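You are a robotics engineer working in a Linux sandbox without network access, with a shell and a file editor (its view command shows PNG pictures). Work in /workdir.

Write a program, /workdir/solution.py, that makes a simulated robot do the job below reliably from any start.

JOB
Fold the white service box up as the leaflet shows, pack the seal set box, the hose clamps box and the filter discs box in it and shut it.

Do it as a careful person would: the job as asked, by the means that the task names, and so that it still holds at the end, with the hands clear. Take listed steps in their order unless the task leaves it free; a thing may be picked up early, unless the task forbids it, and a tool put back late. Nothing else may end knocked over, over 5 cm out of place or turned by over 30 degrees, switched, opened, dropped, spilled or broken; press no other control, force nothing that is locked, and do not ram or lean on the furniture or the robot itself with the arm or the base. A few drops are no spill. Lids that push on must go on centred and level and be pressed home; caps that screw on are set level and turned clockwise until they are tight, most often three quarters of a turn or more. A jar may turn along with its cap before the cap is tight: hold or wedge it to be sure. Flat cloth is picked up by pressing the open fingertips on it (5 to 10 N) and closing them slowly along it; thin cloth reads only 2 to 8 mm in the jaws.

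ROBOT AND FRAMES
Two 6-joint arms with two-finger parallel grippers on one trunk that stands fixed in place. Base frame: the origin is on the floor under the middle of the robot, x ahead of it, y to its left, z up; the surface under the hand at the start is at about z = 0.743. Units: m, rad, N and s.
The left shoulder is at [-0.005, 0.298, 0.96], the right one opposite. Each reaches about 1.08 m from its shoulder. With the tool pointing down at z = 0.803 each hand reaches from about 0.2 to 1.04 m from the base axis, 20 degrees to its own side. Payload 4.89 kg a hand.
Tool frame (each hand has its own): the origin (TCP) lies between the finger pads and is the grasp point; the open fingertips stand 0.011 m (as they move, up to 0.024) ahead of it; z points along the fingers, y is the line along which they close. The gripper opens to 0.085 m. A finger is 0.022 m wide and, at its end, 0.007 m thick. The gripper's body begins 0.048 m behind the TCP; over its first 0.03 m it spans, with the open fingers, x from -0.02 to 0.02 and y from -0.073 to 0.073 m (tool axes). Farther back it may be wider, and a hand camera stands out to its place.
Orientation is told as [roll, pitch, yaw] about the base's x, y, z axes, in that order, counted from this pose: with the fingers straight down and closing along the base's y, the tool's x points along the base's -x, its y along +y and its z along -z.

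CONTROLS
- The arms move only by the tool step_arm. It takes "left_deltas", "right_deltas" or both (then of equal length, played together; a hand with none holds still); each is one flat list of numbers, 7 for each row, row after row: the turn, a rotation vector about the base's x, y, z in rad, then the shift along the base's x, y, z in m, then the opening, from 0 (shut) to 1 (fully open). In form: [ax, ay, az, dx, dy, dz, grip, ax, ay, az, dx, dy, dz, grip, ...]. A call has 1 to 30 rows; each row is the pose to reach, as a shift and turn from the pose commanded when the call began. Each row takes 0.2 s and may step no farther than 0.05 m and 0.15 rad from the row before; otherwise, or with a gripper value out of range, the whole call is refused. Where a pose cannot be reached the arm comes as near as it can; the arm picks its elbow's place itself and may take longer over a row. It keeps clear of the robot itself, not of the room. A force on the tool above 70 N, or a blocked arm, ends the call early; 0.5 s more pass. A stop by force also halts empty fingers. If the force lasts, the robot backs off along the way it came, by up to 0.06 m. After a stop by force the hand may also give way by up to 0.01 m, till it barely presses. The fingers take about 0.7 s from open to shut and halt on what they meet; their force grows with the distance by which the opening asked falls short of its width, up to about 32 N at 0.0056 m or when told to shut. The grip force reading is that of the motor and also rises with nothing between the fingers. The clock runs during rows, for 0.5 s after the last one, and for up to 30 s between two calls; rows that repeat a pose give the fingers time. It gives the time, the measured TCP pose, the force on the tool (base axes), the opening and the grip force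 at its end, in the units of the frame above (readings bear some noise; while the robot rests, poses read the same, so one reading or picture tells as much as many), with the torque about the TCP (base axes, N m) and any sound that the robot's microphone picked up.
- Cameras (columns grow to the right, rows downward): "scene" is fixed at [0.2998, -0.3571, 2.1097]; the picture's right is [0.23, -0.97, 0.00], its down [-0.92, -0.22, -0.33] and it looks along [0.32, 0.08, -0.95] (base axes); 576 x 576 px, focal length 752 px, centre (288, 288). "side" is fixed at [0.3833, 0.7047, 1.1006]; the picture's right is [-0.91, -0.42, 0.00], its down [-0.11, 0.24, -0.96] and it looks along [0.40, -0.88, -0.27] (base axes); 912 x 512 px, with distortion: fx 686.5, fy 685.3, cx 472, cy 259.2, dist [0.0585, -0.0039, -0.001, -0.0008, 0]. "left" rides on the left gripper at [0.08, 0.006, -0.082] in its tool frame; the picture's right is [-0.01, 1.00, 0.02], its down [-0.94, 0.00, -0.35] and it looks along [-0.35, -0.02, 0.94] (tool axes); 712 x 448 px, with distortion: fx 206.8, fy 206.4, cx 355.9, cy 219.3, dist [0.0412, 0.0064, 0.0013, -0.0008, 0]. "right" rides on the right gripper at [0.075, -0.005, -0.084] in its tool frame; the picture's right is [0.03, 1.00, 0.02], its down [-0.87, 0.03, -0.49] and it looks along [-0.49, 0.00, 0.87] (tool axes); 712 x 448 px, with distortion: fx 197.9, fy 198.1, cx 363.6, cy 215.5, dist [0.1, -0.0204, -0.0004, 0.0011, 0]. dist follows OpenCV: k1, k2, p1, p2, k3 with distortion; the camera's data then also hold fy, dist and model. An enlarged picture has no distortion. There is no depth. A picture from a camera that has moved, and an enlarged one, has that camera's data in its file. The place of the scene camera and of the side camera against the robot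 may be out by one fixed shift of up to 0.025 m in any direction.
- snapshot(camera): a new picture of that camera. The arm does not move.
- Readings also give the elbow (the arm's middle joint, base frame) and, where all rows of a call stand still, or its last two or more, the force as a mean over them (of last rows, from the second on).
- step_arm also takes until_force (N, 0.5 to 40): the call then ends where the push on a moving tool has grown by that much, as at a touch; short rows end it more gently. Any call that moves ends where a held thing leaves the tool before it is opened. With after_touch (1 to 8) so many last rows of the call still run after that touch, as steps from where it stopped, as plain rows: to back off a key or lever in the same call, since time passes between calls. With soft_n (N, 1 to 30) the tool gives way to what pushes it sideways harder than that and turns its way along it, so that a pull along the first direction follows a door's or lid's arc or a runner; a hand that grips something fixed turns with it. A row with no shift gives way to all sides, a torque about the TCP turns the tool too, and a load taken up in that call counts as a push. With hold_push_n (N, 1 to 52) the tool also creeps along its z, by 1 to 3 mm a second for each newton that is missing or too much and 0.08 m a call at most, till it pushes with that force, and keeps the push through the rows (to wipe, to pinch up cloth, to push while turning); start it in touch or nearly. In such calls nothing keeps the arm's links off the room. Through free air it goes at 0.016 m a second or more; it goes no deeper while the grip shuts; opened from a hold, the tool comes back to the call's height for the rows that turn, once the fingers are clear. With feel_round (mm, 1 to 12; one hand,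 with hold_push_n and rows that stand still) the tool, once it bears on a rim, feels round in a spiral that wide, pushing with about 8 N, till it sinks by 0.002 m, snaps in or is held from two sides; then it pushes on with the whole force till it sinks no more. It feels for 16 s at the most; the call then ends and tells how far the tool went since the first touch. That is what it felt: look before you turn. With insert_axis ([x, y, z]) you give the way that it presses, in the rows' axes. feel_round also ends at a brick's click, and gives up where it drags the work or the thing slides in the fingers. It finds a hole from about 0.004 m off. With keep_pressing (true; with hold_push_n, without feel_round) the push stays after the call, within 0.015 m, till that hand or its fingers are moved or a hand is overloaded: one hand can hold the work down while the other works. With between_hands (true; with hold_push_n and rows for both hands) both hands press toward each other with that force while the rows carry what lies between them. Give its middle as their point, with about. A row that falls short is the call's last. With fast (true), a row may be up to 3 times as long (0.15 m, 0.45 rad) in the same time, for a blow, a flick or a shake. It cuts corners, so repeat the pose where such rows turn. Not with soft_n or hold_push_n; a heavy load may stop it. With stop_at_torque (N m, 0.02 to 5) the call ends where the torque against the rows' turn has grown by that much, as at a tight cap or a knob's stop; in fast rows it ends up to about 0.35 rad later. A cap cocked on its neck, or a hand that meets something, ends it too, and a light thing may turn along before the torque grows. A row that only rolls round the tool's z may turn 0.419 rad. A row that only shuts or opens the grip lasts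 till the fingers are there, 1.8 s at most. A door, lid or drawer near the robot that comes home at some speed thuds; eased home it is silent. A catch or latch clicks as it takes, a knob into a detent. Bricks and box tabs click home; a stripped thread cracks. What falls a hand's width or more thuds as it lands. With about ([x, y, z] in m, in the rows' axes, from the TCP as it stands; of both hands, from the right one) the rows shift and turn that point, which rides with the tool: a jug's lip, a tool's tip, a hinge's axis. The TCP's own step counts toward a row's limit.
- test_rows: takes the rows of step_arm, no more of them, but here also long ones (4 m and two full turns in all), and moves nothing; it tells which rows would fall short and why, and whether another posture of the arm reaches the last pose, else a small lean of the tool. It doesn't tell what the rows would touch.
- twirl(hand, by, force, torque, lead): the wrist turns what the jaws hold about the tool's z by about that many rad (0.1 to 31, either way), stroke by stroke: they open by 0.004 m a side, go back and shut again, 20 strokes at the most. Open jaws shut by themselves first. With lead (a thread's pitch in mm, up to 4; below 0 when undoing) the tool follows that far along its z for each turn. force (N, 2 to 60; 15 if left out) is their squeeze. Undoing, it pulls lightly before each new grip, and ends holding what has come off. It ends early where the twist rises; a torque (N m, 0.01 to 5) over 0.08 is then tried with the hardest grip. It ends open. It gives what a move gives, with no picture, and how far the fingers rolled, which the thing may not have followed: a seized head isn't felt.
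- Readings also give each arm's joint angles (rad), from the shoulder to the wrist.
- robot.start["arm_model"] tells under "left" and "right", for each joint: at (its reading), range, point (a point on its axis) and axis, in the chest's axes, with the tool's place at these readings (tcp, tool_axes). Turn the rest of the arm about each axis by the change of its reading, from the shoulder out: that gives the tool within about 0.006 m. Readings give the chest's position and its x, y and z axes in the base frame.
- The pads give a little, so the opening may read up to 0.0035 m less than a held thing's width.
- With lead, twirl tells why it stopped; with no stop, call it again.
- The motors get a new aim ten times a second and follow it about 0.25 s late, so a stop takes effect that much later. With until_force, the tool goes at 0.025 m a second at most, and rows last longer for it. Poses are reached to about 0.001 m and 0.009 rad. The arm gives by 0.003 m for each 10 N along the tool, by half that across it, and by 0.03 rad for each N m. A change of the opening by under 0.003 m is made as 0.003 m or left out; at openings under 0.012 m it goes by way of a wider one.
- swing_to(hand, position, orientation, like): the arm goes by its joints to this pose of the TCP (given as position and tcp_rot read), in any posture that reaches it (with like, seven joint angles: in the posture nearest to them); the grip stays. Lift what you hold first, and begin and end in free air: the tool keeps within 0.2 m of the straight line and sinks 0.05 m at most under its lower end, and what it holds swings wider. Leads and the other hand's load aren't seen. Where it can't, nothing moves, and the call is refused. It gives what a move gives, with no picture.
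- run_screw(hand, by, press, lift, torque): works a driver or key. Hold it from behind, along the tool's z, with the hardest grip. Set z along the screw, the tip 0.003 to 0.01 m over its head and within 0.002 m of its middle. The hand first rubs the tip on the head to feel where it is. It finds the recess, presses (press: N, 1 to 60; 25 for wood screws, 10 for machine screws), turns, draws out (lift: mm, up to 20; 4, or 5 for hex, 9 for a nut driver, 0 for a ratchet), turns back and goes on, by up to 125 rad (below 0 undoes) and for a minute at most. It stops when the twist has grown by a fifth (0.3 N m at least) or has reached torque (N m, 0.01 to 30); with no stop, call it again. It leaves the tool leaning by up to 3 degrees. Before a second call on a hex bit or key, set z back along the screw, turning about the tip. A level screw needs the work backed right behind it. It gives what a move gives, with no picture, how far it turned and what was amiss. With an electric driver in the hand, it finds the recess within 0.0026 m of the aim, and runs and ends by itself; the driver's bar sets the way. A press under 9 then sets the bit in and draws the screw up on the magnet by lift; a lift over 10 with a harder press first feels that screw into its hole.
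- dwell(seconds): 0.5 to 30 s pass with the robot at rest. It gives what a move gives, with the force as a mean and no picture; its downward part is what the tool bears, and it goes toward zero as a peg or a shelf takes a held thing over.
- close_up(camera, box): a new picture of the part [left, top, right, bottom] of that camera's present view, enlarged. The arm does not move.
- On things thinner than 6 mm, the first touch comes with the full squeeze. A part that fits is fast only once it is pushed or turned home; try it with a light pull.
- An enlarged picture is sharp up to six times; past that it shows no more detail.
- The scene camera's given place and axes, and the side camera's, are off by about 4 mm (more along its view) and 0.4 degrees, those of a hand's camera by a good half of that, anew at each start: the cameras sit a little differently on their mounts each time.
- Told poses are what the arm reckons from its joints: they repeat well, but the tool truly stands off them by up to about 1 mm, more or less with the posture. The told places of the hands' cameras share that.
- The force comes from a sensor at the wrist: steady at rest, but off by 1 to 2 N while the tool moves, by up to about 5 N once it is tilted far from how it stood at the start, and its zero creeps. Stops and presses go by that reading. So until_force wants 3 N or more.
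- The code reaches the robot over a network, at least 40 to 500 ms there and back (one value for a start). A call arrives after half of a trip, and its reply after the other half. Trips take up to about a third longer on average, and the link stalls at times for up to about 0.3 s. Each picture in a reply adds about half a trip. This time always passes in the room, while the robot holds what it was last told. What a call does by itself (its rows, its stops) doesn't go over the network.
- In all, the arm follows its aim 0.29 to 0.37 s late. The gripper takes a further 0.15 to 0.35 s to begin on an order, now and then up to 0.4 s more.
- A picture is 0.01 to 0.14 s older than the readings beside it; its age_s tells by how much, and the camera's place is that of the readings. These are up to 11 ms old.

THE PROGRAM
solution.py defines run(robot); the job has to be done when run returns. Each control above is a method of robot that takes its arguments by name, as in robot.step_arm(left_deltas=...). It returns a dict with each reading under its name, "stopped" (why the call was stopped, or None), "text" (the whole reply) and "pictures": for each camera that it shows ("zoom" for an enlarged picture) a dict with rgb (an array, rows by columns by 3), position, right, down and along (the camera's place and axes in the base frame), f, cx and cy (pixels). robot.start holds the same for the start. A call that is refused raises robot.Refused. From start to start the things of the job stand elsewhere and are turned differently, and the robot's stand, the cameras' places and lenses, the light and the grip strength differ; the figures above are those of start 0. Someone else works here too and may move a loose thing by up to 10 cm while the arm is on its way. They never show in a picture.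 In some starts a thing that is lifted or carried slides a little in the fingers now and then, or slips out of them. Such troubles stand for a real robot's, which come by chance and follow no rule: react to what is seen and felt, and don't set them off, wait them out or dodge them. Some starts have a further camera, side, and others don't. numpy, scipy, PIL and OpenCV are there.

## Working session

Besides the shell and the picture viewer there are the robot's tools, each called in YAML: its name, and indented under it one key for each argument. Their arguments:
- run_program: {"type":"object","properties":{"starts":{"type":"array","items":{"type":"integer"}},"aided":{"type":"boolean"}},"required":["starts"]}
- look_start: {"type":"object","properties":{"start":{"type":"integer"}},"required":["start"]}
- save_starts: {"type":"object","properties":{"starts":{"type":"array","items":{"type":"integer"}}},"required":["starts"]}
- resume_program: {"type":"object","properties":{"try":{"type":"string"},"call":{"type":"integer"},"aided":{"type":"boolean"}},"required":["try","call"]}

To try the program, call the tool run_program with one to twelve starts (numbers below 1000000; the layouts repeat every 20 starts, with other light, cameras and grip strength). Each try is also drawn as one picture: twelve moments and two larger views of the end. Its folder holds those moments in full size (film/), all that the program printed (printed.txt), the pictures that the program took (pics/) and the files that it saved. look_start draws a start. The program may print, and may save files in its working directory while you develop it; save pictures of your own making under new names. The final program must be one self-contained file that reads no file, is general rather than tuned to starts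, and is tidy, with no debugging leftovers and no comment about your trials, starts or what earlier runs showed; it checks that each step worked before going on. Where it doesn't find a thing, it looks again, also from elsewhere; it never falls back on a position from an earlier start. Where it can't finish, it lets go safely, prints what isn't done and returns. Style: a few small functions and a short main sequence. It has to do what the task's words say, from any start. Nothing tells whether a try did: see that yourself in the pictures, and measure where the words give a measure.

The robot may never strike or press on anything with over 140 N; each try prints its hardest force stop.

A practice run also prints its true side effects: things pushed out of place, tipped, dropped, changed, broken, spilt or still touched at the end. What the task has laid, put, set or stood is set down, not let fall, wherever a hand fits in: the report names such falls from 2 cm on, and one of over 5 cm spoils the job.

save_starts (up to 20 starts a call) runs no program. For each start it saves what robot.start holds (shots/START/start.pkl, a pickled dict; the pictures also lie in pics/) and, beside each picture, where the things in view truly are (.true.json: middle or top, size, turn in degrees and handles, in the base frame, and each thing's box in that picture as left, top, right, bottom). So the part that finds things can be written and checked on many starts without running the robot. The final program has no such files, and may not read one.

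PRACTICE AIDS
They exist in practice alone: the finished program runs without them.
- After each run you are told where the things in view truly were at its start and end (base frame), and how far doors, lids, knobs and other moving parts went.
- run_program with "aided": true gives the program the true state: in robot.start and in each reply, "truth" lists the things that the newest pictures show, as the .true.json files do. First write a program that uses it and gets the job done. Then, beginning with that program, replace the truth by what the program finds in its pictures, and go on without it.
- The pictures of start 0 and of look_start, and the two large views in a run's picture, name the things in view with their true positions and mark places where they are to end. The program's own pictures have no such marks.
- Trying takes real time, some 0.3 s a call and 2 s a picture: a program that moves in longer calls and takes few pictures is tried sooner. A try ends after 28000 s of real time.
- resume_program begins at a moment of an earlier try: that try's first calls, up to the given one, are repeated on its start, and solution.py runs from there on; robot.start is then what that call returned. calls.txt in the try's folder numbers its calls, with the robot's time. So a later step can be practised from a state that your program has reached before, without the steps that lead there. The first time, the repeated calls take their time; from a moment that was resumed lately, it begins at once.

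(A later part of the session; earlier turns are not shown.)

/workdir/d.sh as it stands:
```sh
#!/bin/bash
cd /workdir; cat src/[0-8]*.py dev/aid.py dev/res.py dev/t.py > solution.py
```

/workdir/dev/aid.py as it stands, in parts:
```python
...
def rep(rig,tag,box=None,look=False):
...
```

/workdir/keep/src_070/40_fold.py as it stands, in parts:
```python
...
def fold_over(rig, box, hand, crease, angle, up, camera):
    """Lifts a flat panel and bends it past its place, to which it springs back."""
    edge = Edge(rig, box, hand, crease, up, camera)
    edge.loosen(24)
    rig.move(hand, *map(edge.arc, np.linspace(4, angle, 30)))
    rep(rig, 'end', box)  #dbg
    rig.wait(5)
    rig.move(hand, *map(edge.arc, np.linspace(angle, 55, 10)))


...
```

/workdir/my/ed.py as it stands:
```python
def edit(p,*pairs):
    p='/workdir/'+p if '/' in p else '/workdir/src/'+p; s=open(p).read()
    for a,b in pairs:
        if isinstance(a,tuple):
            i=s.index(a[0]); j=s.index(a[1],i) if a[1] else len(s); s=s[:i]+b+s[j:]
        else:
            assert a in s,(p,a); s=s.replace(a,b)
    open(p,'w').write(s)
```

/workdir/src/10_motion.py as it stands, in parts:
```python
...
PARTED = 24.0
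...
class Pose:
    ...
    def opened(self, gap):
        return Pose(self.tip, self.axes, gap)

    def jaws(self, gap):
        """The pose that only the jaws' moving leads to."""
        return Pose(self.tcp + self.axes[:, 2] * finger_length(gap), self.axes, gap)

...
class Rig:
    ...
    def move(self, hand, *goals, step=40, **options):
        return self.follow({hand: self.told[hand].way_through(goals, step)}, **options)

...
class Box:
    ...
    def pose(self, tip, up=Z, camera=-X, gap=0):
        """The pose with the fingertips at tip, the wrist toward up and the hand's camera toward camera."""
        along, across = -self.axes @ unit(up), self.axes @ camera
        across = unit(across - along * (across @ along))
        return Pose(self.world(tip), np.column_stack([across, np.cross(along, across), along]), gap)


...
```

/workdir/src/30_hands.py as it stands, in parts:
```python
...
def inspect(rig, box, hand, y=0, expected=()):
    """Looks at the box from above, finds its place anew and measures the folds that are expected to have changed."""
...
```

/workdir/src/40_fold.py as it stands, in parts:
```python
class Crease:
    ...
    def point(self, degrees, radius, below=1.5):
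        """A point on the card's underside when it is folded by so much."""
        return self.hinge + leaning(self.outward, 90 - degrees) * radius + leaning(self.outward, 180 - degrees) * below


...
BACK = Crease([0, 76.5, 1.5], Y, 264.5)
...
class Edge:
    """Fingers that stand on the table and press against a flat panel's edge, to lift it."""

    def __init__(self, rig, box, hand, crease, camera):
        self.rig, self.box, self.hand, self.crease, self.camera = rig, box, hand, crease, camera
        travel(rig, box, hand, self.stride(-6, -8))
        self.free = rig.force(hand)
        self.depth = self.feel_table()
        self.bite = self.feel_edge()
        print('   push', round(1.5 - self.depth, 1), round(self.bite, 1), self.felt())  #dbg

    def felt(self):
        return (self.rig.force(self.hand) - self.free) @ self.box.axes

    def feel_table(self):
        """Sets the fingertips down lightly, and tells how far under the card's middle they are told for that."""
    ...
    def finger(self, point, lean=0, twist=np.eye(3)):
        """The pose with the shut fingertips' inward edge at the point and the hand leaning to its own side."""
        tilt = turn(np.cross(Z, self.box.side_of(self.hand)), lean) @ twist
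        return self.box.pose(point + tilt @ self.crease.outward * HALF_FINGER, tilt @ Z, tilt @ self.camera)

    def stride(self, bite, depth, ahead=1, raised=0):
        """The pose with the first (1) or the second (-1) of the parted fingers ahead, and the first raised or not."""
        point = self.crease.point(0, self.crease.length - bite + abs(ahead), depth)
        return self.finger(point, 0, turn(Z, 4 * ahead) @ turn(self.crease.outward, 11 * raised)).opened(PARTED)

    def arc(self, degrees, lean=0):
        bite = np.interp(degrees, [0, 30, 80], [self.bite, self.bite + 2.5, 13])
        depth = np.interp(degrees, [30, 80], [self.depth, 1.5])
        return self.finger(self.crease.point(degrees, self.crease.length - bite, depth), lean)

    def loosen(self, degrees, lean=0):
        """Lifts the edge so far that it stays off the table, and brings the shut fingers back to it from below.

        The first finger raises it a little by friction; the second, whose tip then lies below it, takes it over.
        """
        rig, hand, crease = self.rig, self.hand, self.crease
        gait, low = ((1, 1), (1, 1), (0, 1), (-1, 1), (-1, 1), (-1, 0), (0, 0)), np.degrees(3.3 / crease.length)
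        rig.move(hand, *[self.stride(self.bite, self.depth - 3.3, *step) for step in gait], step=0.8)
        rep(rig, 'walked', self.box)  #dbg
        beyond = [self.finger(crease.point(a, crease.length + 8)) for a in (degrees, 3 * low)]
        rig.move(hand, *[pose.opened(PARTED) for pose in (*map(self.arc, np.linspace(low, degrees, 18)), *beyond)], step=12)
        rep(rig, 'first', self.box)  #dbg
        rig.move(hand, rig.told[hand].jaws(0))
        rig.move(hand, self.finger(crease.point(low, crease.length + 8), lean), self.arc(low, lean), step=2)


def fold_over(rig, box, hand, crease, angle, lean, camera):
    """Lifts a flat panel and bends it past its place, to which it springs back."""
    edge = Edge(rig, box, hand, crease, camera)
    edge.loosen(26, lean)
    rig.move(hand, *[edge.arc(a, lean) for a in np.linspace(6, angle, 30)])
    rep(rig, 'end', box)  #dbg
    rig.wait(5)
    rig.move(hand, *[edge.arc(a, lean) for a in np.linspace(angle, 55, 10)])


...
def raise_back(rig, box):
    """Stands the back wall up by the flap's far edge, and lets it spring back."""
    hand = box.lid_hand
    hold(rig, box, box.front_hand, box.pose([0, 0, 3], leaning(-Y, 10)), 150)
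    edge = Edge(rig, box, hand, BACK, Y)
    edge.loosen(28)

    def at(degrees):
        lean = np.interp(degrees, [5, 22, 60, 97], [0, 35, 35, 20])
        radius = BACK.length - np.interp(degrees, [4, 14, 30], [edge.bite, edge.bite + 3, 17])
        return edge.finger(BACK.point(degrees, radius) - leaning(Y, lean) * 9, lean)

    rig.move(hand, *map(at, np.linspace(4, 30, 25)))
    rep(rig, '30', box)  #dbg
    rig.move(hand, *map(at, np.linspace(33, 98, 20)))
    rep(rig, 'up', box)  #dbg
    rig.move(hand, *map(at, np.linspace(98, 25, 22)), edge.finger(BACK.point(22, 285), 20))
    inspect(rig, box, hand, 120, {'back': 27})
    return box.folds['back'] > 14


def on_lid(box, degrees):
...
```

run_program:
  starts: [41,48]
  aided: true

```text
start 41: the program ran to its end; ended at 639 s after 217 calls; force stops 0; side effects: none; picture: runs/077_start41/film.png
truly, at the start (base frame, m): white service box middle [0.452, -0.092, 0.741], turned -25.0 degrees; seal set box middle [0.629, -0.43, 0.748], turned -105.0 degrees; white service box inside top [0.453, -0.091, 0.742], turned -25.0 degrees; hose clamps box middle [0.481, -0.509, 0.748], turned -125.0 degrees; filter discs box middle [0.547, -0.635, 0.749], turned 88.0 degrees; white service box right back ear middle [0.608, -0.052, 0.741], turned to 0.0 degrees (shut 90.0, open 0.0); white service box back wall middle [0.498, 0.007, 0.741], turned to -0.0 degrees (shut 90.0, open 0.0); white service box right side middle [0.564, -0.145, 0.741], turned to -0.0 degrees (shut 90.0, open 0.0); white service box right lid wing middle [0.645, 0.056, 0.741], turned to 0.0 degrees (shut 90.0, open 0.0); white service box lid middle [0.543, 0.101, 0.741], turned to -0.0 degrees (shut 90.0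, open 0.0); white service box left back ear middle [0.384, 0.053, 0.741], turned to 0.0 degrees (shut 90.0, open 0.0); white service box right front ear middle [0.52, -0.238, 0.741], turned to -0.0 degrees (shut 90.0, open 0.0); white service box front wall middle [0.405, -0.191, 0.741], turned to -0.0 degrees (shut 90.0, open 0.0); leaflet middle [0.818, 0.126, 0.872], turned -88.0 degrees; white service box left side middle [0.34, -0.039, 0.741], turned to -0.0 degrees (shut 90.0, open 0.0); white service box left lid wing middle [0.443, 0.151, 0.741], turned to 0.0 degrees (shut 90.0, open 0.0)
truly, at the end (base frame, m): white service box middle [0.463, -0.08, 0.741], turned -6.0 degrees; seal set box middle [0.629, -0.43, 0.748], turned -105.0 degrees; white service box inside top [0.463, -0.078, 0.742], turned -6.0 degrees; hose clamps box middle [0.481, -0.509, 0.748], turned -125.0 degrees; filter discs box middle [0.547, -0.635, 0.749], turned 88.0 degrees; white service box wall top middle [0.455, -0.153, 0.806], turned to 89.3 degrees (shut 90.0, open 0.0); white service box inner wall middle [0.456, -0.149, 0.774], turned to 90.0 degrees (shut 90.0, open 0.0); white service box front wall middle [0.455, -0.156, 0.773], turned to 89.6 degrees (shut 90.0, open 0.0); white service box left side middle [0.372, -0.07, 0.773], turned to 89.7 degrees (shut 90.0, open 0.0); white service box lid middle [0.484, 0.132, 0.742], turned to -0.8 degrees (shut 90.0, open 0.0); white service box left front ear middle [0.394, -0.147, 0.773], turned to 89.6 degrees (shut 90.0, open 0.0); white service box right side middle [0.554, -0.089, 0.773], turned to 89.2 degrees (shut 90.0, open 0.0); white service box right front ear middle [0.518, -0.159, 0.774], turned to 89.6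 degrees (shut 90.0, open 0.0); white service box left back ear middle [0.408, -0.003, 0.773], turned to 93.6 degrees (shut 90.0, open 0.0); white service box right back ear middle [0.532, -0.015, 0.774], turned to 92.6 degrees (shut 90.0, open 0.0); white service box back wall middle [0.474, 0.029, 0.741], turned to 0.9 degrees (shut 90.0, open 0.0)
truly, parts that move: white service box right back ear turns from 90 (shut) to 0 (open) degrees: 0 at the start, -35.7 to 159.5 on the way, 92.6 at the end; white service box back wall turns from 90 (shut) to 0 (open) degrees: -0 at the start, -0 to 2.1 on the way, 0.9 at the end; white service box right side turns from 90 (shut) to 0 (open) degrees: -0 at the start, -0 to 149 on the way, 89.2 at the end; white service box right lid wing turns from 90 (shut) to 0 (open) degrees: 0 at the start, 0 to 0 on the way, 0 at the end; white service box lid turns from 90 (shut) to 0 (open) degrees: -0 at the start, -0.8 to -0 on the way, -0.8 at the end; white service box left back ear turns from 90 (shut) to 0 (open) degrees: 0 at the start, -43.7 to 161.2 on the way, 93.6 at the end; white service box right front ear turns from 90 (shut) to 0 (open) degrees: -0 at the start, -35.8 to 159 on the way, 89.6 at the end; white service box front wall turns from 90 (shut) to 0 (open) degrees: -0 at the start, -0 to 90.5 on the way, 89.6 at the end

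start 48: the program ran to its end; ended at 1475 s after 541 calls; force stops 1, the hardest at 70 N; side effects: none; picture: runs/077_start48/film.png
truly, at the start (base frame, m): white service box middle [0.539, 0.133, 0.749], turned -5.0 degrees; seal set box middle [0.786, -0.253, 0.756], turned -58.0 degrees; white service box inside top [0.539, 0.135, 0.75], turned -5.0 degrees; hose clamps box middle [0.549, -0.241, 0.756], turned -34.0 degrees; filter discs box middle [0.758, -0.083, 0.756], turned 95.0 degrees; white service box back wall middle [0.549, 0.242, 0.749], turned to -0.0 degrees (shut 90.0, open 0.0); white service box right back ear middle [0.672, 0.224, 0.749], turned to 0.0 degrees (shut 90.0, open 0.0); white service box right side middle [0.663, 0.122, 0.749], turned to -0.0 degrees (shut 90.0, open 0.0); white service box lid middle [0.558, 0.346, 0.749], turned to -0.0 degrees (shut 90.0, open 0.0); white service box left back ear middle [0.425, 0.247, 0.749], turned to 0.0 degrees (shut 90.0, open 0.0); white service box left side middle [0.415, 0.145, 0.749], turned to -0.0 degrees (shut 90.0, open 0.0); white service box right lid wing middle [0.67, 0.339, 0.749], turned to 0.0 degrees (shut 90.0, open 0.0); white service box inner wall middle [0.523, -0.046, 0.749], turned to -0.0 degrees (shut 90.0, open 0.0); white service box front wall middle [0.529, 0.025, 0.749], turned to -0.0 degrees (shut 90.0, open 0.0); white service box left lid wing middle [0.448, 0.359, 0.749], turned to 0.0 degrees (shut 90.0, open 0.0); white service box right front ear middle [0.653, 0.02, 0.749], turned to -0.0 degrees (shut 90.0, open 0.0)
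truly, at the end (base frame, m): white service box middle [0.573, 0.137, 0.749], turned 10.0 degrees; seal set box middle [0.525, 0.131, 0.759], turned 101.0 degrees; white service box inside top [0.572, 0.139, 0.75], turned 10.0 degrees; hose clamps box middle [0.595, 0.177, 0.759], turned 10.0 degrees; filter discs box middle [0.602, 0.118, 0.759], turned -79.0 degrees; white service box lid middle [0.571, 0.144, 0.811], turned to 93.8 degrees (shut 90.0, open 0.0); white service box back wall middle [0.559, 0.213, 0.781], turned to 88.3 degrees (shut 90.0, open 0.0); white service box left back ear middle [0.499, 0.198, 0.781], turned to 91.1 degrees (shut 90.0, open 0.0); white service box right back ear middle [0.621, 0.219, 0.781], turned to 91.0 degrees (shut 90.0, open 0.0); white service box wall top middle [0.585, 0.065, 0.814], turned to 88.8 degrees (shut 90.0, open 0.0); white service box left lid wing middle [0.488, 0.127, 0.786], turned to 94.4 degrees (shut 90.0, open 0.0); white service box right lid wing middle [0.656, 0.156, 0.786], turned to 94.7 degrees (shut 90.0, open 0.0); white service box left side middle [0.482, 0.122, 0.781], turned to 90.3 degrees (shut 90.0, open 0.0); white service box right side middle [0.663, 0.152, 0.781], turned to 90.0 degrees (shut 90.0, open 0.0); white service box front wall middle [0.585, 0.061, 0.781], turned to 89.6 degrees (shut 90.0, open 0.0); white service box lid flap middle [0.583, 0.073, 0.781], turned to 86.1 degrees (shut 90.0, open 0.0)
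truly, parts that move: white service box back wall turns from 90 (shut) to 0 (open) degrees: -0 at the start, -0 to 90.4 on the way, 88.3 at the end; white service box right back ear turns from 90 (shut) to 0 (open) degrees: 0 at the start, -41.4 to 159.4 on the way, 91 at the end; white service box right side turns from 90 (shut) to 0 (open) degrees: -0 at the start, -0 to 150.4 on the way, 90 at the end; white service box lid turns from 90 (shut) to 0 (open) degrees: -0 at the start, -0 to 93.8 on the way, 93.8 at the end; white service box left back ear turns from 90 (shut) to 0 (open) degrees: 0 at the start, -47.1 to 160.8 on the way, 91.1 at the end; white service box left side turns from 90 (shut) to 0 (open) degrees: -0 at the start, -0 to 151.9 on the way, 90.3 at the end; white service box right lid wing turns from 90 (shut) to 0 (open) degrees: 0 at the start, 0 to 161.1 on the way, 94.7 at the end; white service box inner wall turns from 90 (shut) to 0 (open) degrees: -0 at the start, -0.6 to 108.9 on the way, 90.5 at the end
```

```bash
cd /workdir && for s in 41 48; do echo == $s; grep -E "push|walked|first|\] (11|23|34|91) t=|\] end t|\] up|\] top|try to|!|\] 30" runs/077_start$s/printed.txt | sed 's/B=(\[[^]]*\],/B/' | cut -c1-130 | head -60; done
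```

```text
== 41
   push -2.7 3.1 [9.9 0.9 1. ]
[43] walked t=104 FL [-2.6  1.1 33.8] FR [ 8.2 -0.5 -0.7] sR=7 B -6.0, 0)
[44] first t=109 FL [-2.8  0.8 33.7] FR [ 0.4 -0.1  0.2] sR=8
[47] end t=120 FL [-2.5  1.  33.1] FR [ 7.3 -1.2 13.2] sR=146 efR=-24 ebR=-24
   push -2.2 2.4 [-9.5  1.3  7.2]
[65] walked t=158 FL [ 1.   0.8 30.5] FR [-5.3  1.1 -0.2] sL=5 sR=86 efR=-16 ebR=-16 B -6.0, 0)
[66] first t=163 FL [ 0.8  0.7 31.1] FR [ 0.8 -0.   0.8] sL=7
[69] end t=174 FL [ 2.2  0.5 30.2] FR [-7.   0.6 11.9] sL=148 efL=-28 ebL=-28
   push -2.4 2.1 [ -1.4 -10.5   5.7]
[127] walked t=357 FL [-0.7  2.3 31.9] FR [ 1.2 -8.2  0.4] sL=89 ebL=94 fw=2 wt=1 iw=1 B -6.0, 0)
[128] first t=363 FL [-0.2  2.2 31.2] FR [-0.1 -0.5  0.3] fw=4 wt=-1 iw=0
[131] 11 t=369 FL [-0.1  3.  31.5] FR [ 0.5 -8.8  1.5] fw=10 wt=4 iw=3
[132] 23 t=371 FL [-0.4  3.  31.5] FR [ 0.8 -4.   0.1] fw=18 wt=7 iw=6
[133] 34 t=373 FL [-0.2  2.9 31.3] FR [-0.1 -2.7 -0.1] fw=27 wt=9 iw=8
[138] 91 t=382 FL [-0.1  2.9 31.3] FR [ 0.5 -2.9  0.5] fw=88
[138] up t=382 FL [-0.1  2.9 31.3] FR [ 0.5 -2.9  0.5] 
[139] top t=385 FL [ 0.1  2.4 31.5] FR [ 0.5 -2.3  7. ] efR=93 fw=90 wt=81 iw=10
   ! 152 heard: click, click
   push -1.0 2.1 [-2.3  8.7  2.1]
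[168] walked t=469 FL [ 1.6  7.8 -0.6] FR [-1.9 -3.4 31.4] bw=1
[169] first t=476 FL [ 0.3 -0.1  0.4] FR [-2.  -3.3 31.8] bw=0
[172] 30 t=486 FL [ 1.   0.6 -0.6] FR [-1.7 -3.2 32.2] 
[173] up t=491 FL [0.7 1.  0.1] FR [-1.4 -3.  31.6] 
The try to raise the back wall did not work.
   push -1.4 1.5 [-1.8  8.9  4.7]
[180] walked t=513 FL [ 1.3  7.8 -0.1] FR [-1.2 -3.2 31.5] bw=2
[181] first t=519 FL [0.3 0.  0.3] FR [-1.4 -2.9 31.8] bw=0
[184] 30 t=529 FL [ 0.7  1.1 -0.3] FR [-1.  -2.7 31.7] flap=1
[185] up t=534 FL [0.9 1.  0.1] FR [-0.9 -2.2 31.5] 
The try to raise the back wall did not work.
   push -1.5 1.5 [-1.1  8.4  3.9]
[192] walked t=556 FL [0.7 7.1 0.7] FR [-0.9 -2.5 31.7] bw=2
[193] first t=563 FL [0.2 0.4 0.3] FR [-0.9 -2.7 31.6] bw=0 flap=0
[196] 30 t=573 FL [ 0.8  1.2 -0.1] FR [-1.  -2.5 31.7] flap=1
[197] up t=578 FL [0.3 0.5 0.3] FR [-0.8 -2.1 31.3] lid=-1
The try to raise the back wall did not work.
   push -1.1 1.5 [-2.   7.6  3.3]
[204] walked t=600 FL [0.9 8.2 0.1] FR [-0.6 -3.3 31.6] bw=2
[205] first t=606 FL [0.  0.  0.4] FR [-0.6 -2.9 31.4] bw=1 flap=0
[208] 30 t=616 FL [0.6 0.9 0.4] FR [-0.5 -2.7 31.2] flap=1
[209] up t=621 FL [ 0.6  0.1 -0.4] FR [-1.2 -2.7 32.6] 
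The try to raise the back wall did not work.
== 48
   push -1.4 1.5 [ 7.8 -0.3  3.2]
[41] walked t=109 FL [-5.4 -2.2 31.6] FR [ 7.4 -0.4 -0.3] sR=6
[42] first t=114 FL [-5.5 -2.5 31.4] FR [-0.   0.3  0.6] sR=8
[45] end t=126 FL [-5.9 -2.4 31.8] FR [11.1  0.8 12.2] sR=146 efR=-24 ebR=-24
   push -1.1 3.9 [-9.7 -0.9  7.1]
[62] walked t=166 FL [-3.6 -3.2 29.7] FR [-6.6  1.8  0.2] sL=6 sR=87 efR=-19 ebR=-19
[63] first t=172 FL [-2.7 -3.4 30.2] FR [-0.6 -0.2  0.1] sL=7
[66] end t=184 FL [-1.1 -3.7 29.1] FR [-10.1  -1.4  11.9] sL=148 efL=-28 ebL=-28
   push -1.2 1.5 [ -0.4 -10.    5.5]
[125] walked t=379 FL [-4.6 -0.3 31.9] FR [ 0.2 -8.   0.4] sL=89 ebL=94 fw=2 wt=1 iw=1 B 10.0, 0)
[126] first t=386 FL [-4.2  0.  32. ] FR [-0.1  0.4  0.5] fw=4 wt=-1 iw=0
[129] 11 t=392 FL [-3.7  0.5 31.5] FR [-1.2 -6.3  1. ] fw=10 wt=3 iw=3 B 10.0, 0)
[130] 23 t=394 FL [-3.9  0.7 31.8] FR [-0.8 -5.2  1.5] fw=16 wt=8 iw=8
[131] 34 t=396 FL [-3.5  0.7 32. ] FR [-0.3 -3.4  0.8] fw=25 wt=11 iw=10
[136] 91 t=405 FL [-3.6  0.6 31.6] FR [-0.  -1.8  0.6] fw=89 wt=4
[136] up t=405 FL [-3.6  0.6 31.6] FR [-0.  -1.8  0.6] 
[137] top t=409 FL [-3.3  0.4 31.7] FR [-1.8 -2.2  6.4] efR=94 fw=90 wt=83 iw=10 B 10.0, 0)
   ! 144 stopped in row 23 (right hand): the held thing left the tool; the commanded pose is now the measured one
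   ! 153 heard: click, click
   push -0.8 3.5 [0.3 8.8 3.8]
[169] walked t=509 FL [1.2 7.3 0. ] FR [-2.2 -2.9 30.5] bw=1 B 10.0, 0)
   ! 170 stopped in row 21 (right hand): the force on the tool passed its limit at 70 N (the readings are from after the stop); th
The try to raise the back wall broke off: stopped in row 21 (right hand): the force on the tool passed its limit at 70 N (the read
   push -1.7 2.2 [ 0.9 10.8  0.6]
[181] walked t=540 FL [0.9 7.7 0.1] FR [-2.3 -2.7 31.1] B 10.0, 0)
[182] first t=547 FL [-1.  -0.8 -0.7] FR [-2.  -2.4 31.5] flap=1
[185] 30 t=557 FL [-2.6 -1.5  0.3] FR [-1.8 -2.2 30.8] bw=0
[186] up t=562 FL [-2.  -0.5  0.1] FR [-1.7 -1.5 30.8] 
The try to raise the back wall did not work.
   push -1.7 2.2 [-1.1 10.8  1.4]
[195] walked t=588 FL [0.6 9.1 0.8] FR [-1.6 -3.5 31.1] bw=1 B 10.0, 0)
[197] first t=597 FL [-0.3 -0.5 -0.3] FR [-1.4 -2.9 30.9] bw=0 flap=0
[200] 30 t=607 FL [-3.4 -0.8  0.7] FR [-1.2 -3.  31.1] bw=1 flap=1
[201] up t=612 FL [-1.5 -0.5  0.2] FR [-1.4 -2.6 31.1] B 10.0, 0)
The try to raise the back wall did not work.
   push -1.9 2.6 [-1.6  8.3  3. ]
[210] walked t=639 FL [-1.9  7.6  1.2] FR [-0.8 -5.1 31.2] bw=2 B 10.0, 0)
[212] first t=647 FL [-0.7 -0.5 -0.6] FR [-0.7 -4.6 31.3] bw=1 flap=0
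[215] 30 t=657 FL [-3.   0.6  0.7] FR [-0.5 -5.7 30.8] bw=15 flap=26 B 10.0, 0)
[216] up t=662 FL [-2.4  0.1  0.9] FR [-0.4 -5.9 31.1] bw=86 flap=19 B 10.0, 0)
   push -1.8 1.5 [8.1 1.  2.8]
[232] walked t=707 FL [ 5.7 -3.  -0.6] FR [-1.2 -0.6 30.1] ebL=93 ebR=92 bw=26 wL=1 wR=9 flap=16 B 10.0, 26)
[233] first t=712 FL [-0.8 -0.3  0.7] FR [-1.  -0.5 29.4] 
[236] end t=724 FL [-1.5 -0.5  3.5] FR [-1.  -0.5 30. ] wR=161
   push -1.2 2.4 [-8.3 -1.1  3.8]
[245] walked t=748 FL [-5.3  1.7 -1.3] FR [ 0.3 -1.8 29.2] wL=8 wR=95
[246] first t=754 FL [-0.6 -0.1  0.7] FR [ 0.4 -1.9 29.5] 
[249] end t=766 FL [-1.7 -1.9  3.3] FR [ 0.6 -1.4 29.3] wL=160
   push -1.9 3.3 [-3.5 10.3  4.9]
[259] walked t=793 FL [2.9 3.6 1.2] FR [-1.1 -0.9 29.7] wL=94 flap=24
[260] first t=798 FL [-0.7 -0.6  0.5] FR [-0.5 -0.1 29.4] flap=15
[263] end t=810 FL [-0.5  2.3  0.8] FR [-0.9 -0.1 29.8] flap=110
[518] up t=1408 FL [-4.4 -0.1  1.2] FR [-1.8 -0.9 20.1] bw=89 lid=6 B 10.0, 0)
```

```bash
cd /workdir && grep -hE -A1 "\] 30 t=" runs/070_start4[0-7]/printed.txt | sed 's/B=.*//; s/FR \[[^]]*\]//' | cut -c1-100 | grep -v '^--' | head -16; cat > /tmp/e.py <<'E'
import sys; sys.path.insert(0,'my')
from ed import edit
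edit('40_fold.py',
('''    """Fingers that stand on the table and press against a flat panel's edge, to lift it."""
''','''    """Parted fingers that walk a flat panel's edge off the table.

    The first finger raises it a little by friction; the second, whose tip then lies below it, takes it over.
    """
'''),
('''self.felt())  #dbg

    def felt''','''self.felt())  #dbg
        gait = (1, 1), (1, 1), (0, 1), (-1, 1), (-1, 1), (-1, 0), (0, 0)
        rig.move(hand, *[self.stride(self.bite, self.depth - 3.3, *step) for step in gait], step=0.8)
        rep(rig, 'walked', self.box)  #dbg

    def felt'''),
(('    def loosen(self','def fold_over'),'''    def loosen(self, degrees, lean=0):
        """Bends the panel so far that its edge stays off the table, and shuts the fingers clear of it."""
        rig, hand, crease = self.rig, self.hand, self.crease
        beyond = lambda angle, lean: self.finger(crease.point(angle, crease.length + 7), lean)
        angles = *np.linspace(np.degrees(3.3 / crease.length), degrees, 18), *np.linspace(degrees, degrees / 3, 8)
        rig.move(hand, *[pose.opened(PARTED) for pose in (*map(self.arc, angles), beyond(degrees / 4, 0))], step=5)
        rep(rig, 'first', self.box)  #dbg
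        rig.move(hand, rig.told[hand].jaws(0))
        rig.move(hand, beyond(2, lean), self.arc(0.5, lean), step=2)


'''),
("np.linspace(6, angle, 30)","np.linspace(4, angle, 30)"),
(('    edge.loosen(28)',"    inspect(rig, box, hand, 120"),'''
    def at(degrees):
        radius = BACK.length - np.interp(degrees, [2, 14, 35], [edge.bite, edge.bite + 5, 25])
        lean = np.interp(degrees, [5, 22, 60, 97], [0, 35, 35, 20])
        return edge.finger(BACK.point(degrees, radius, edge.depth), lean).opened(PARTED)

    for part in np.linspace(1, 30, 30).reshape(-1, 5):  #dbg
        rig.move(hand, *map(at, part)); rep(rig, 'b%.0f' % part[-1], box)  #dbg
    if 0:  #dbg
      rig.move(hand, *map(at, range(1, 31)))
    rig.move(hand, *map(at, np.linspace(33, 100, 20)))
    rep(rig, 'up', box)  #dbg
    rig.move(hand, *map(at, np.linspace(100, 25, 22)), edge.finger(BACK.point(22, 285), 20).opened(PARTED))
'''))
E
python3 /tmp/e.py; ./d.sh
```

```text
[176] 30 t=512 FL [-2.2 -0.7 -1.1]  bw=15 flap=4
[177] up t=517 FL [-1.2 -0.2  0.5]  bw=84
[163] 30 t=468 FL [1.1 2.4 1.1]  bw=14 flap=4
[164] up t=473 FL [1.  1.4 0.9]  bw=84 flap=3
[168] 30 t=481 FL [ 1.1  1.3 -0.8]  bw=12 flap=5
[169] up t=486 FL [0.3 1.  0.1]  bw=81 flap=4
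[179] 30 t=528 FL [ 0.3  2.6 -0.2]  bw=15 flap=5 
[180] up t=534 FL [-0.2  1.6  0.2]  bw=86 flap=3
[165] 30 t=514 FL [ 0.4 -0.6  0.4]  bw=15 flap=4
[166] up t=519 FL [-1.3 -0.4  0.7]  bw=84 flap=3
[178] 30 t=510 FL [ 1.7  2.9 -1.3]  bw=16 flap=4 
[179] up t=515 FL [ 1.1  1.3 -0.4]  bw=85 flap=3
```

run_program:
  starts: [41,48]
  aided: true

```text
start 41: the program ran to its end; ended at 1088 s after 429 calls; force stops 0; side effects: none; picture: runs/078_start41/film.png
truly, at the start (base frame, m): white service box middle [0.452, -0.092, 0.741], turned -25.0 degrees; seal set box middle [0.629, -0.43, 0.748], turned -105.0 degrees; white service box inside top [0.453, -0.091, 0.742], turned -25.0 degrees; hose clamps box middle [0.481, -0.509, 0.748], turned -125.0 degrees; filter discs box middle [0.547, -0.635, 0.749], turned 88.0 degrees; white service box right back ear middle [0.608, -0.052, 0.741], turned to 0.0 degrees (shut 90.0, open 0.0); white service box back wall middle [0.498, 0.007, 0.741], turned to -0.0 degrees (shut 90.0, open 0.0); white service box right side middle [0.564, -0.145, 0.741], turned to -0.0 degrees (shut 90.0, open 0.0); white service box right lid wing middle [0.645, 0.056, 0.741], turned to 0.0 degrees (shut 90.0, open 0.0); white service box lid middle [0.543, 0.101, 0.741], turned to -0.0 degrees (shut 90.0, open 0.0); white service box left back ear middle [0.384, 0.053, 0.741], turned to 0.0 degrees (shut 90.0, open 0.0); white service box right front ear middle [0.52, -0.238, 0.741], turned to -0.0 degrees (shut 90.0, open 0.0); white service box front wall middle [0.405, -0.191, 0.741], turned to -0.0 degrees (shut 90.0, open 0.0); leaflet middle [0.818, 0.126, 0.872], turned -88.0 degrees; white service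 box left side middle [0.34, -0.039, 0.741], turned to -0.0 degrees (shut 90.0, open 0.0); white service box left lid wing middle [0.443, 0.151, 0.741], turned to 0.0 degrees (shut 90.0, open 0.0)
truly, at the end (base frame, m): white service box middle [0.465, -0.081, 0.741], turned -6.0 degrees; seal set box middle [0.415, -0.073, 0.751], turned 84.0 degrees; white service box inside top [0.465, -0.079, 0.742], turned -6.0 degrees; hose clamps box middle [0.495, -0.049, 0.751], turned -7.0 degrees; filter discs box middle [0.486, -0.11, 0.752], turned -96.0 degrees; white service box lid middle [0.465, -0.074, 0.803], turned to 93.7 degrees (shut 90.0, open 0.0); white service box back wall middle [0.473, -0.004, 0.773], turned to 88.2 degrees (shut 90.0, open 0.0); white service box right back ear middle [0.534, -0.015, 0.773], turned to 89.5 degrees (shut 90.0, open 0.0); white service box left back ear middle [0.411, -0.002, 0.773], turned to 90.3 degrees (shut 90.0, open 0.0); white service box right lid wing middle [0.549, -0.086, 0.779], turned to 95.7 degrees (shut 90.0, open 0.0); white service box left lid wing middle [0.381, -0.068, 0.779], turned to 95.1 degrees (shut 90.0, open 0.0); white service box wall top middle [0.457, -0.154, 0.806], turned to 89.3 degrees (shut 90.0, open 0.0); white service box right side middle [0.556, -0.091, 0.773], turned to 89.6 degrees (shut 90.0, open 0.0); white service box left side middle [0.374, -0.071, 0.773], turned to 89.7 degrees (shut 90.0, open 0.0); white service box lid flap middle [0.458, -0.146, 0.773], turned to 86.2 degrees (shut 90.0, open 0.0); white service box inner wall middle [0.457, -0.15, 0.774], turned to 90.1 degrees (shut 90.0, open 0.0)
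truly, parts that move: white service box right back ear turns from 90 (shut) to 0 (open) degrees: 0 at the start, -37.2 to 159.3 on the way, 89.5 at the end; white service box back wall turns from 90 (shut) to 0 (open) degrees: -0 at the start, -0 to 90.5 on the way, 88.2 at the end; white service box right side turns from 90 (shut) to 0 (open) degrees: -0 at the start, -0 to 149.4 on the way, 89.6 at the end; white service box right lid wing turns from 90 (shut) to 0 (open) degrees: 0 at the start, 0 to 163 on the way, 95.7 at the end; white service box lid turns from 90 (shut) to 0 (open) degrees: -0 at the start, -0.4 to 93.7 on the way, 93.7 at the end; white service box left back ear turns from 90 (shut) to 0 (open) degrees: 0 at the start, -40.4 to 161.4 on the way, 90.3 at the end; white service box right front ear turns from 90 (shut) to 0 (open) degrees: -0 at the start, -37.3 to 158.4 on the way, 89.6 at the end; white service box front wall turns from 90 (shut) to 0 (open) degrees: -0 at the start, -0 to 90.4 on the way, 89.6 at the end

start 48: the program ran to its end; ended at 1340 s after 512 calls; force stops 0; side effects: none; picture: runs/078_start48/film.png
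truly, at the start (base frame, m): white service box middle [0.539, 0.133, 0.749], turned -5.0 degrees; seal set box middle [0.786, -0.253, 0.756], turned -58.0 degrees; white service box inside top [0.539, 0.135, 0.75], turned -5.0 degrees; hose clamps box middle [0.549, -0.241, 0.756], turned -34.0 degrees; filter discs box middle [0.758, -0.083, 0.756], turned 95.0 degrees; white service box back wall middle [0.549, 0.242, 0.749], turned to -0.0 degrees (shut 90.0, open 0.0); white service box right back ear middle [0.672, 0.224, 0.749], turned to 0.0 degrees (shut 90.0, open 0.0); white service box right side middle [0.663, 0.122, 0.749], turned to -0.0 degrees (shut 90.0, open 0.0); white service box lid middle [0.558, 0.346, 0.749], turned to -0.0 degrees (shut 90.0, open 0.0); white service box left back ear middle [0.425, 0.247, 0.749], turned to 0.0 degrees (shut 90.0, open 0.0); white service box left side middle [0.415, 0.145, 0.749], turned to -0.0 degrees (shut 90.0, open 0.0); white service box right lid wing middle [0.67, 0.339, 0.749], turned to 0.0 degrees (shut 90.0, open 0.0); white service box inner wall middle [0.523, -0.046, 0.749], turned to -0.0 degrees (shut 90.0, open 0.0); white service box front wall middle [0.529, 0.025, 0.749], turned to -0.0 degrees (shut 90.0, open 0.0); white service box left lid wing middle [0.448, 0.359, 0.749], turned to 0.0 degrees (shut 90.0, open 0.0); white service box right front ear middle [0.653, 0.02, 0.749], turned to -0.0 degrees (shut 90.0, open 0.0)
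truly, at the end (base frame, m): white service box middle [0.573, 0.139, 0.749], turned 10.0 degrees; seal set box middle [0.523, 0.133, 0.759], turned 100.0 degrees; white service box inside top [0.573, 0.141, 0.75], turned 10.0 degrees; hose clamps box middle [0.595, 0.178, 0.759], turned 9.0 degrees; filter discs box middle [0.6, 0.119, 0.759], turned -81.0 degrees; white service box lid middle [0.572, 0.146, 0.811], turned to 94.1 degrees (shut 90.0, open 0.0); white service box back wall middle [0.56, 0.216, 0.781], turned to 88.3 degrees (shut 90.0, open 0.0); white service box right back ear middle [0.622, 0.221, 0.781], turned to 91.3 degrees (shut 90.0, open 0.0); white service box left back ear middle [0.5, 0.2, 0.781], turned to 91.4 degrees (shut 90.0, open 0.0); white service box wall top middle [0.585, 0.067, 0.814], turned to 89.9 degrees (shut 90.0, open 0.0); white service box left lid wing middle [0.489, 0.129, 0.786], turned to 94.9 degrees (shut 90.0, open 0.0); white service box right lid wing middle [0.656, 0.158, 0.786], turned to 94.9 degrees (shut 90.0, open 0.0); white service box left side middle [0.483, 0.124, 0.781], turned to 90.3 degrees (shut 90.0, open 0.0); white service box right side middle [0.663, 0.155, 0.781], turned to 90.1 degrees (shut 90.0, open 0.0); white service box lid flap middle [0.584, 0.075, 0.78], turned to 85.8 degrees (shut 90.0, open 0.0); white service box front wall middle [0.586, 0.063, 0.781], turned to 89.6 degrees (shut 90.0, open 0.0)
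truly, parts that move: white service box back wall turns from 90 (shut) to 0 (open) degrees: -0 at the start, -0 to 90.5 on the way, 88.3 at the end; white service box right back ear turns from 90 (shut) to 0 (open) degrees: 0 at the start, -39.5 to 161.3 on the way, 91.3 at the end; white service box right side turns from 90 (shut) to 0 (open) degrees: -0 at the start, -0 to 149.9 on the way, 90.1 at the end; white service box lid turns from 90 (shut) to 0 (open) degrees: -0 at the start, -0 to 94.1 on the way, 94.1 at the end; white service box left back ear turns from 90 (shut) to 0 (open) degrees: 0 at the start, -45.7 to 160.3 on the way, 91.4 at the end; white service box left side turns from 90 (shut) to 0 (open) degrees: -0 at the start, -0 to 151.5 on the way, 90.3 at the end; white service box right lid wing turns from 90 (shut) to 0 (open) degrees: 0 at the start, 0 to 161.4 on the way, 94.9 at the end; white service box inner wall turns from 90 (shut) to 0 (open) degrees: -0 at the start, -0 to 109.1 on the way, 89.4 at the end
```

```bash
cd /workdir && rm -rf keep/src_078; cp -r src keep/src_078; for s in 41 48; do echo == $s; grep -E "first|\] (11|23|34|b[0-9]+) t=|\] up|try to|!|look.* back [0-9]" runs/078_start$s/printed.txt | sed 's/B=.*//; s/ t=[0-9]*//' | cut -c1-110 | head -60; done; cat src/50_pack.py
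```

```text
== 41
[41] first FL [-3.1  0.1 33.4] FR [ 0.5 -0.1  0.4] sR=10
[60] first FL [ 1.2  0.5 29.1] FR [ 1.  -0.1  0.3] sL=8
[123] first FL [-0.6  2.1 30.6] FR [ 0.6 -0.5  0.1] fw=7
[126] 11 FL [-0.2  2.7 30.5] FR [ 0.2 -2.6 -0.2] fw=13 wt=3 iw=2
[127] 23 FL [-0.5  2.6 30.7] FR [-0.2 -2.7  0.2] fw=20 wt=6 iw=5
[128] 34 FL [-0.6  2.4 30.2] FR [ 0.  -2.2 -0.3] fw=27 wt=9 iw=8
[133] up FL [-0.   2.4 30.3] FR [ 0.5 -2.6  0. ] 
   ! 141 stopped in row 23 (right hand): the held thing left the tool; the commanded pose is now the measured 
   ! 147 heard: click, click
[162] b5 FL [ 1.4  9.7 -0.6] FR [-2.3 -4.8 29.1] bw=2
[163] b10 FL [0.2 9.1 0.9] FR [-2.2 -5.4 29.8] bw=3 flap=4
[164] b15 FL [ 0.5  1.7 -0.3] FR [-2.1 -4.9 29.2] bw=8
[165] b20 FL [ 0.5  1.5 -0.4] FR [-2.  -4.7 29.4] bw=12
[166] b25 FL [ 1.4  1.8 -0.2] FR [-2.2 -4.4 28.5] bw=16
[167] b30 FL [ 0.5  1.7 -0.7] FR [-1.9 -4.6 29.1] bw=20
[168] up FL [0.3 1.2 0. ] FR [-1.9 -4.2 29. ] bw=90 flap=3
[171] look fit 0.91 moved [ 0.5 -0.7] err [ 0.3 -0.6] 0.2 back 31/32
[180] look fit 0.80 moved [0.2 1.4] err [0.4 0.3] 0.2 back 2/-0
[187] first FL [-0.4 -0.  -0.5] FR [-4.4 -1.8 32.6] wR=10
[200] first FL [ 0.5 -0.3  0. ] FR [-3.9 -1.5 32.2] wL=10
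[212] first FL [ 0.1 -0.2  0.1] FR [-3.4 -1.5 31.9] flap=10
[226] look fit 0.80 moved [-2.2 -2.5] err [-0.2 -0.4] -0.1 floor 1/0 back 26/30 lid 5/-0 wing1 93/96 wing-1 94
[406] up FL [ 0.6  2.6 -0.1] FR [ 0.1 -0.9 18.7] bw=90 lid=2 
== 48
[41] first FL [-6.2 -2.4 29.7] FR [-0.   0.4  0.3] sR=10
[64] first FL [-0.7 -2.3 29.8] FR [-0.1  0.1  0.4] sL=8
[128] first FL [-3.9  0.5 32. ] FR [0.  0.1 0.3] fw=7
[131] 11 FL [-3.2  0.5 31.4] FR [-1.9 -2.6  0.3] fw=14 wt=3 iw=3
[132] 23 FL [-3.5  0.4 31.2] FR [-0.4 -0.5 -1. ] fw=20 wt=6 iw=5
[133] 34 FL [-3.6  0.1 31.7] FR [ 1.  -1.3 -0.5] fw=29 wt=8 iw=7
[138] up FL [-3.5  0.5 31.6] FR [-1.  -1.8  0.4] 
   ! 146 stopped in row 23 (right hand): the held thing left the tool; the commanded pose is now the measured 
   ! 154 heard: click, click
[172] b5 FL [0.3 8.  0.7] FR [-3.  -3.4 30.8] bw=2
[173] b10 FL [-0.9  6.1  0.5] FR [-2.9 -3.5 30.4] bw=3 flap=3
[174] b15 FL [-1.1  7.8  1.1] FR [-2.9 -3.8 30.3] bw=4 flap=6
[175] b20 FL [-2.   5.7  2.8] FR [-2.9 -3.8 31.1] flap=9
[176] b25 FL [-2.8  0.7  2. ] FR [-3.1 -3.4 30.7] bw=9 flap=6 
[177] b30 FL [-1.7  0.2  1.1] FR [-2.8 -3.6 30.7] bw=12
[178] up FL [-2.1 -0.9  0.7] FR [-2.3 -2.9 30.4] bw=76 flap=4
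[181] look fit 0.60 moved [ 1.1 -0.7] err [0.7 1.1] -0.1 back 35/27
[190] look fit 0.80 moved [-1.3  0.8] err [ 0.4 -0.1] 0.0 back 1/-5
[197] first FL [-0.8 -0.3 -0.5] FR [-1.3 -0.1 30.5] wR=10
[211] first FL [-0.6 -0.8 -0.5] FR [-1.   0.1 30.1] wL=10
[224] first FL [ 0.6 -0.7  1. ] FR [-0.2 -2.  30.3] flap=11
[238] look fit 0.80 moved [ 0.2 -3. ] err [ 0.2 -0.2] -0.0 floor 1/0 back 24/22 lid 5/8 wing1 98/95 wing-1 94/
51.32:0.9 50.92:0.8 50.82:1.7 50.77:0.6 50.72:0.9 50.67:2.1 50.62:1.9 50.57:2.3 50.52:2.0 50.47:1.9    ! 273 s
43.69:0.5 42.99:1.5 42.64:1.9 42.59:1.5 42.54:2.0 42.49:1.4 42.44:1.4 42.39:1.9 42.34:2.1 42.29:2.3    ! 413 s
[489] up FL [-4.2 -0.9  2.2] FR [-2.7 -1.2 19.8] bw=84 lid=19 


# Where each small box is set down in the tray, where the hand's camera is then, and toward which wall it is pushed.
SPOTS = {'seal set box': ([-24, 2, 3], -Y, -X * 76), 'hose clamps box': ([27, 3, 3], -X, Y * 59),
         'filter discs box': ([25, -25, 3], -Y, None)}
WALL_CLEAR = 100


class Grip:
    """A way for the right hand to take a small box by two of its sides."""

    def __init__(self, carton, quarter, skew, lean, offset):
        self.lean = lean
        self.skew = skew  #dbg
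        self.crosswise = quarter % 2 == 0 or carton.size[0] < 1.25 * carton.size[1]
        self.width = carton.size[1 - quarter % 2]
        self.span = (self.width + 30 * abs(sin(skew))) / cos(skew)
        frame = Box(carton.foot, 0)
        camera = turn(Z, carton.heading + 90 * quarter + skew) @ X
        tip = turn(Z, -skew) @ camera * offset + camera * 8 * sin(lean) + Z * (3.5 + HALF_FINGER * sin(lean))
        self.pose = frame.pose(tip, leaning(-camera, lean), camera, self.width).jaws(min(self.span + 14, FULL_GAP))
        self.direct = self.crosswise and not (lean or skew or offset)
        self.cost = (20 * (not self.direct) + lean / 5 + abs(skew) / 2 + abs(offset) / 2
                     + 4 * max(0, self.span + 10 - FULL_GAP))

    def risk(self, rig, others):
        """Grows as the hand and its arm come near to the wall, the robot, the stands and the other small boxes."""
        pose, half = self.pose, self.pose.gap / 2
        middles, radii = hand_spheres(pose, True)
        fingers = pose.tip + [(x, side * y, -z) for x in (-11, 0, 11) for side in (1, -1) for y in (half, half + 13)
                              for z in (0, 20)] @ pose.axes.T
        lacks = [10 * (2 - rig.room(pose.shifted(Z * z))) for z in (0, 40)]
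        lacks += [10 * (10 - min(spare_reach('right', pose))), 10 * (abs(roll('right', pose)) + 15 - MOST_ROLL)]
        lacks += [np.max(radii - 15 - rig.table.free(middles))]
        lacks += [5 * (5 - thing.distance(fingers).min()) for thing in others]
        return np.clip(lacks, 0, None).sum()


def best_grip(rig, carton, others):
    choices = product(range(4), (0, 12, -12, 24, -24), (0, 15, 25, 35, 45, 54), (0, 12, -12))
    grips = [Grip(carton, *choice) for choice in choices]
    best, least = None, np.inf
    for grip in sorted(grips, key=lambda grip: grip.cost):
        if grip.cost < least and grip.cost + grip.risk(rig, others) < least:
            best, least = grip, grip.cost + grip.risk(rig, others)
    best.total = least  #dbg
    return best


def holding(rig):
    return rig.reading['right_gripper_force'] > 0.9 and rig.measured('right').gap > 30


def hover_over(rig, box, name):
    """Brings the open hand over a small box; tells the grip for it and where all of them lie, once it sees it there."""
    cartons = find_cartons(rig, box, name)
    for _ in range(4):
        expected = cartons.pop(name)
        grip = best_grip(rig, expected, cartons.values())
        travel(rig, rig.table, 'right', attainable(rig, 'right', grip.pose.opened(FULL_GAP).shifted(Z * 70)), 0)
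        seen = cartons_on_table(rig, box, look(rig, 'right'), [name])
        rep_carton(rig, name, expected, seen, grip)  #dbg
        cartons = {**cartons, **seen} if seen else find_cartons(rig, box, name)
        if seen and np.linalg.norm(seen[name].foot - expected.foot) < 10:
            return cartons.pop(name), list(cartons.values())
    raise Failed(f'the {name} does not stay in sight')


def close_gently(rig, grip):
    """Narrows the jaws by fractions of a millimetre, each time from a wider opening: a coarser step would crush."""
    gap, touches = min(grip.span + 3.5, FULL_GAP - 3.2), 0
    while gap > grip.width - 8:
        rig.move('right', grip.pose.jaws(gap + 5), grip.pose.jaws(gap))
        squeeze = rig.reading['right_gripper_force']
        if squeeze > 0.4: print('%.2f:%.1f' % (gap, squeeze), end=' ')  #dbg
        if squeeze > max(2.8 - 0.06 * touches, 2.15):
            return True
        touches += squeeze > 1.2
        gap -= 0.3 if squeeze < 0.5 else 0.1 if squeeze < 1 and not touches else 0.05
    return False


def pick_up(rig, grip):
    """Lowers the fingers around a small box, takes it and lifts; tells whether they hold it."""
    above = grip.pose.shifted(Z * 28)
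    travel(rig, rig.table, 'right', above, 50)
    if not rig.move('right', grip.pose, step=4, until_force=5) and close_gently(rig, grip):
        print('   grip', round(grip.width, 1), round(rig.told['right'].gap, 1), rig.reading['right_width'], rig.reading['right_gripper_force'])  #dbg
        below = rig.told['right']
        rig.move('right', below.shifted(Z * 15), step=5)
        if holding(rig):
            return True
        rig.move('right', below, step=4, until_force=4)
    rig.move('right', rig.told['right'].jaws(grip.pose.gap))
    rig.move('right', above, step=10)
    return False


def carry(rig, frame, goal, height):
    """Brings what the hand holds over a pose."""
    travel(rig, frame, 'right', goal.opened(rig.told['right'].gap).shifted(Z * min(height, WALL_CLEAR)), height, 25)


def put_down(rig, goal):
    """Lowers what the hand holds till it stands, and lets go; tells whether it got down to the goal."""
    over = rig.told['right']
    goal = goal.opened(over.gap)
    if not rig.move('right', goal.shifted(Z * 12), step=5, until_force=5):
        rig.move('right', goal.shifted(-Z * 2), step=2, until_force=4)
    short = rig.told['right'].tip[2] - goal.tip[2]
    arrived = holding(rig) and short < 10
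    print('   put', arrived, round(short, 1), rig.force('right'), rig.reading['right_gripper_force'])  #dbg
    if short < 28:
        loosen(rig, 'right')
    rig.move('right', over.jaws(rig.told['right'].gap), step=15)
    return arrived


def move_clear(rig, box, carton, others, grip):
    """Sets a held small box down where the hand can take it from straight above."""
    table, tray = rig.table, Carton(box.world(Y * 130), box.heading, (200, 430))
    pose = lambda place, lean: table.pose([*place, table.local(grip.pose.tip)[2]], leaning(Y, lean), -Y)

    def room(place):
        point = table.world([*place, 0])
        rooms = [rig.room(table.pose([*place, 70])), table.free(point[None])[0] - 70, place[0] - 70,
                 *[min(spare_reach('right', pose(place, lean))) - 10 for lean in (0, grip.lean)],
                 tray.distance(point) - 70, *[thing.distance(point) - 55 for thing in others]]
        return min(*rooms, 30) - np.linalg.norm(point - carton.foot) / 20

    goal = pose(max(product(range(80, 340, 20), range(-880, -600, 20)), key=room), grip.lean)
    carry(rig, table, goal, 28)
    put_down(rig, goal)


def push_aside(rig, box, spot, wall, width):
    """Pushes the small box at a spot in the tray till its far side is where the wall's vector ends."""
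    way = unit(wall)
    at = lambda depth, z: box.pose(spot + way * (depth - spot @ way - HALF_FINGER) + Z * z, Z, -np.abs(way), 20)
    start, end = spot @ way - width / 2 - 7, np.linalg.norm(wall) - width
    travel(rig, box, 'right', at(start, 28), WALL_CLEAR)
    if not rig.move('right', at(start, 5), step=4, until_force=5):
        rig.move('right', at(end, 5), at(end, 5), at(end - 5, 5), step=5)
    rig.move('right', rig.told['right'].shifted(Z * WALL_CLEAR))


def in_tray(rig, box, name):
    view = inspect(rig, box, 'right', 40 * box.side_of('left')[1])
    floor = level_grid(box, np.arange(-84, 85, 3), np.arange(-63, 67, 3), 3 + CARTON_HEIGHT)
    return patch_of_colour(view, name, floor) is not None


def stow(rig, box, name):
    """Sets the held small box down in the tray and makes room for the next one."""
    spot, camera, wall = SPOTS[name]
    goal, width = box.pose(spot + Z * 3.5, Z, camera), rig.measured('right').gap
    carry(rig, box, goal, WALL_CLEAR if box.lid_hand == 'left' else 240)
    if still_there(rig, box) and holding(rig) and put_down(rig, goal) and wall is not None:
        push_aside(rig, box, np.array(spot), wall, width)


def pack(rig, box, name):
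    stand_by(rig, box, 'left')
    for _ in range(4):
        if in_tray(rig, box, name):
            return True
        carton, others = hover_over(rig, box, name)
        grip = best_grip(rig, carton, others)
        try:
            if pick_up(rig, grip) and grip.direct:
                stow(rig, box, name)
        finally:
            if holding(rig):
                move_clear(rig, box, carton, others, grip)
    return False
```

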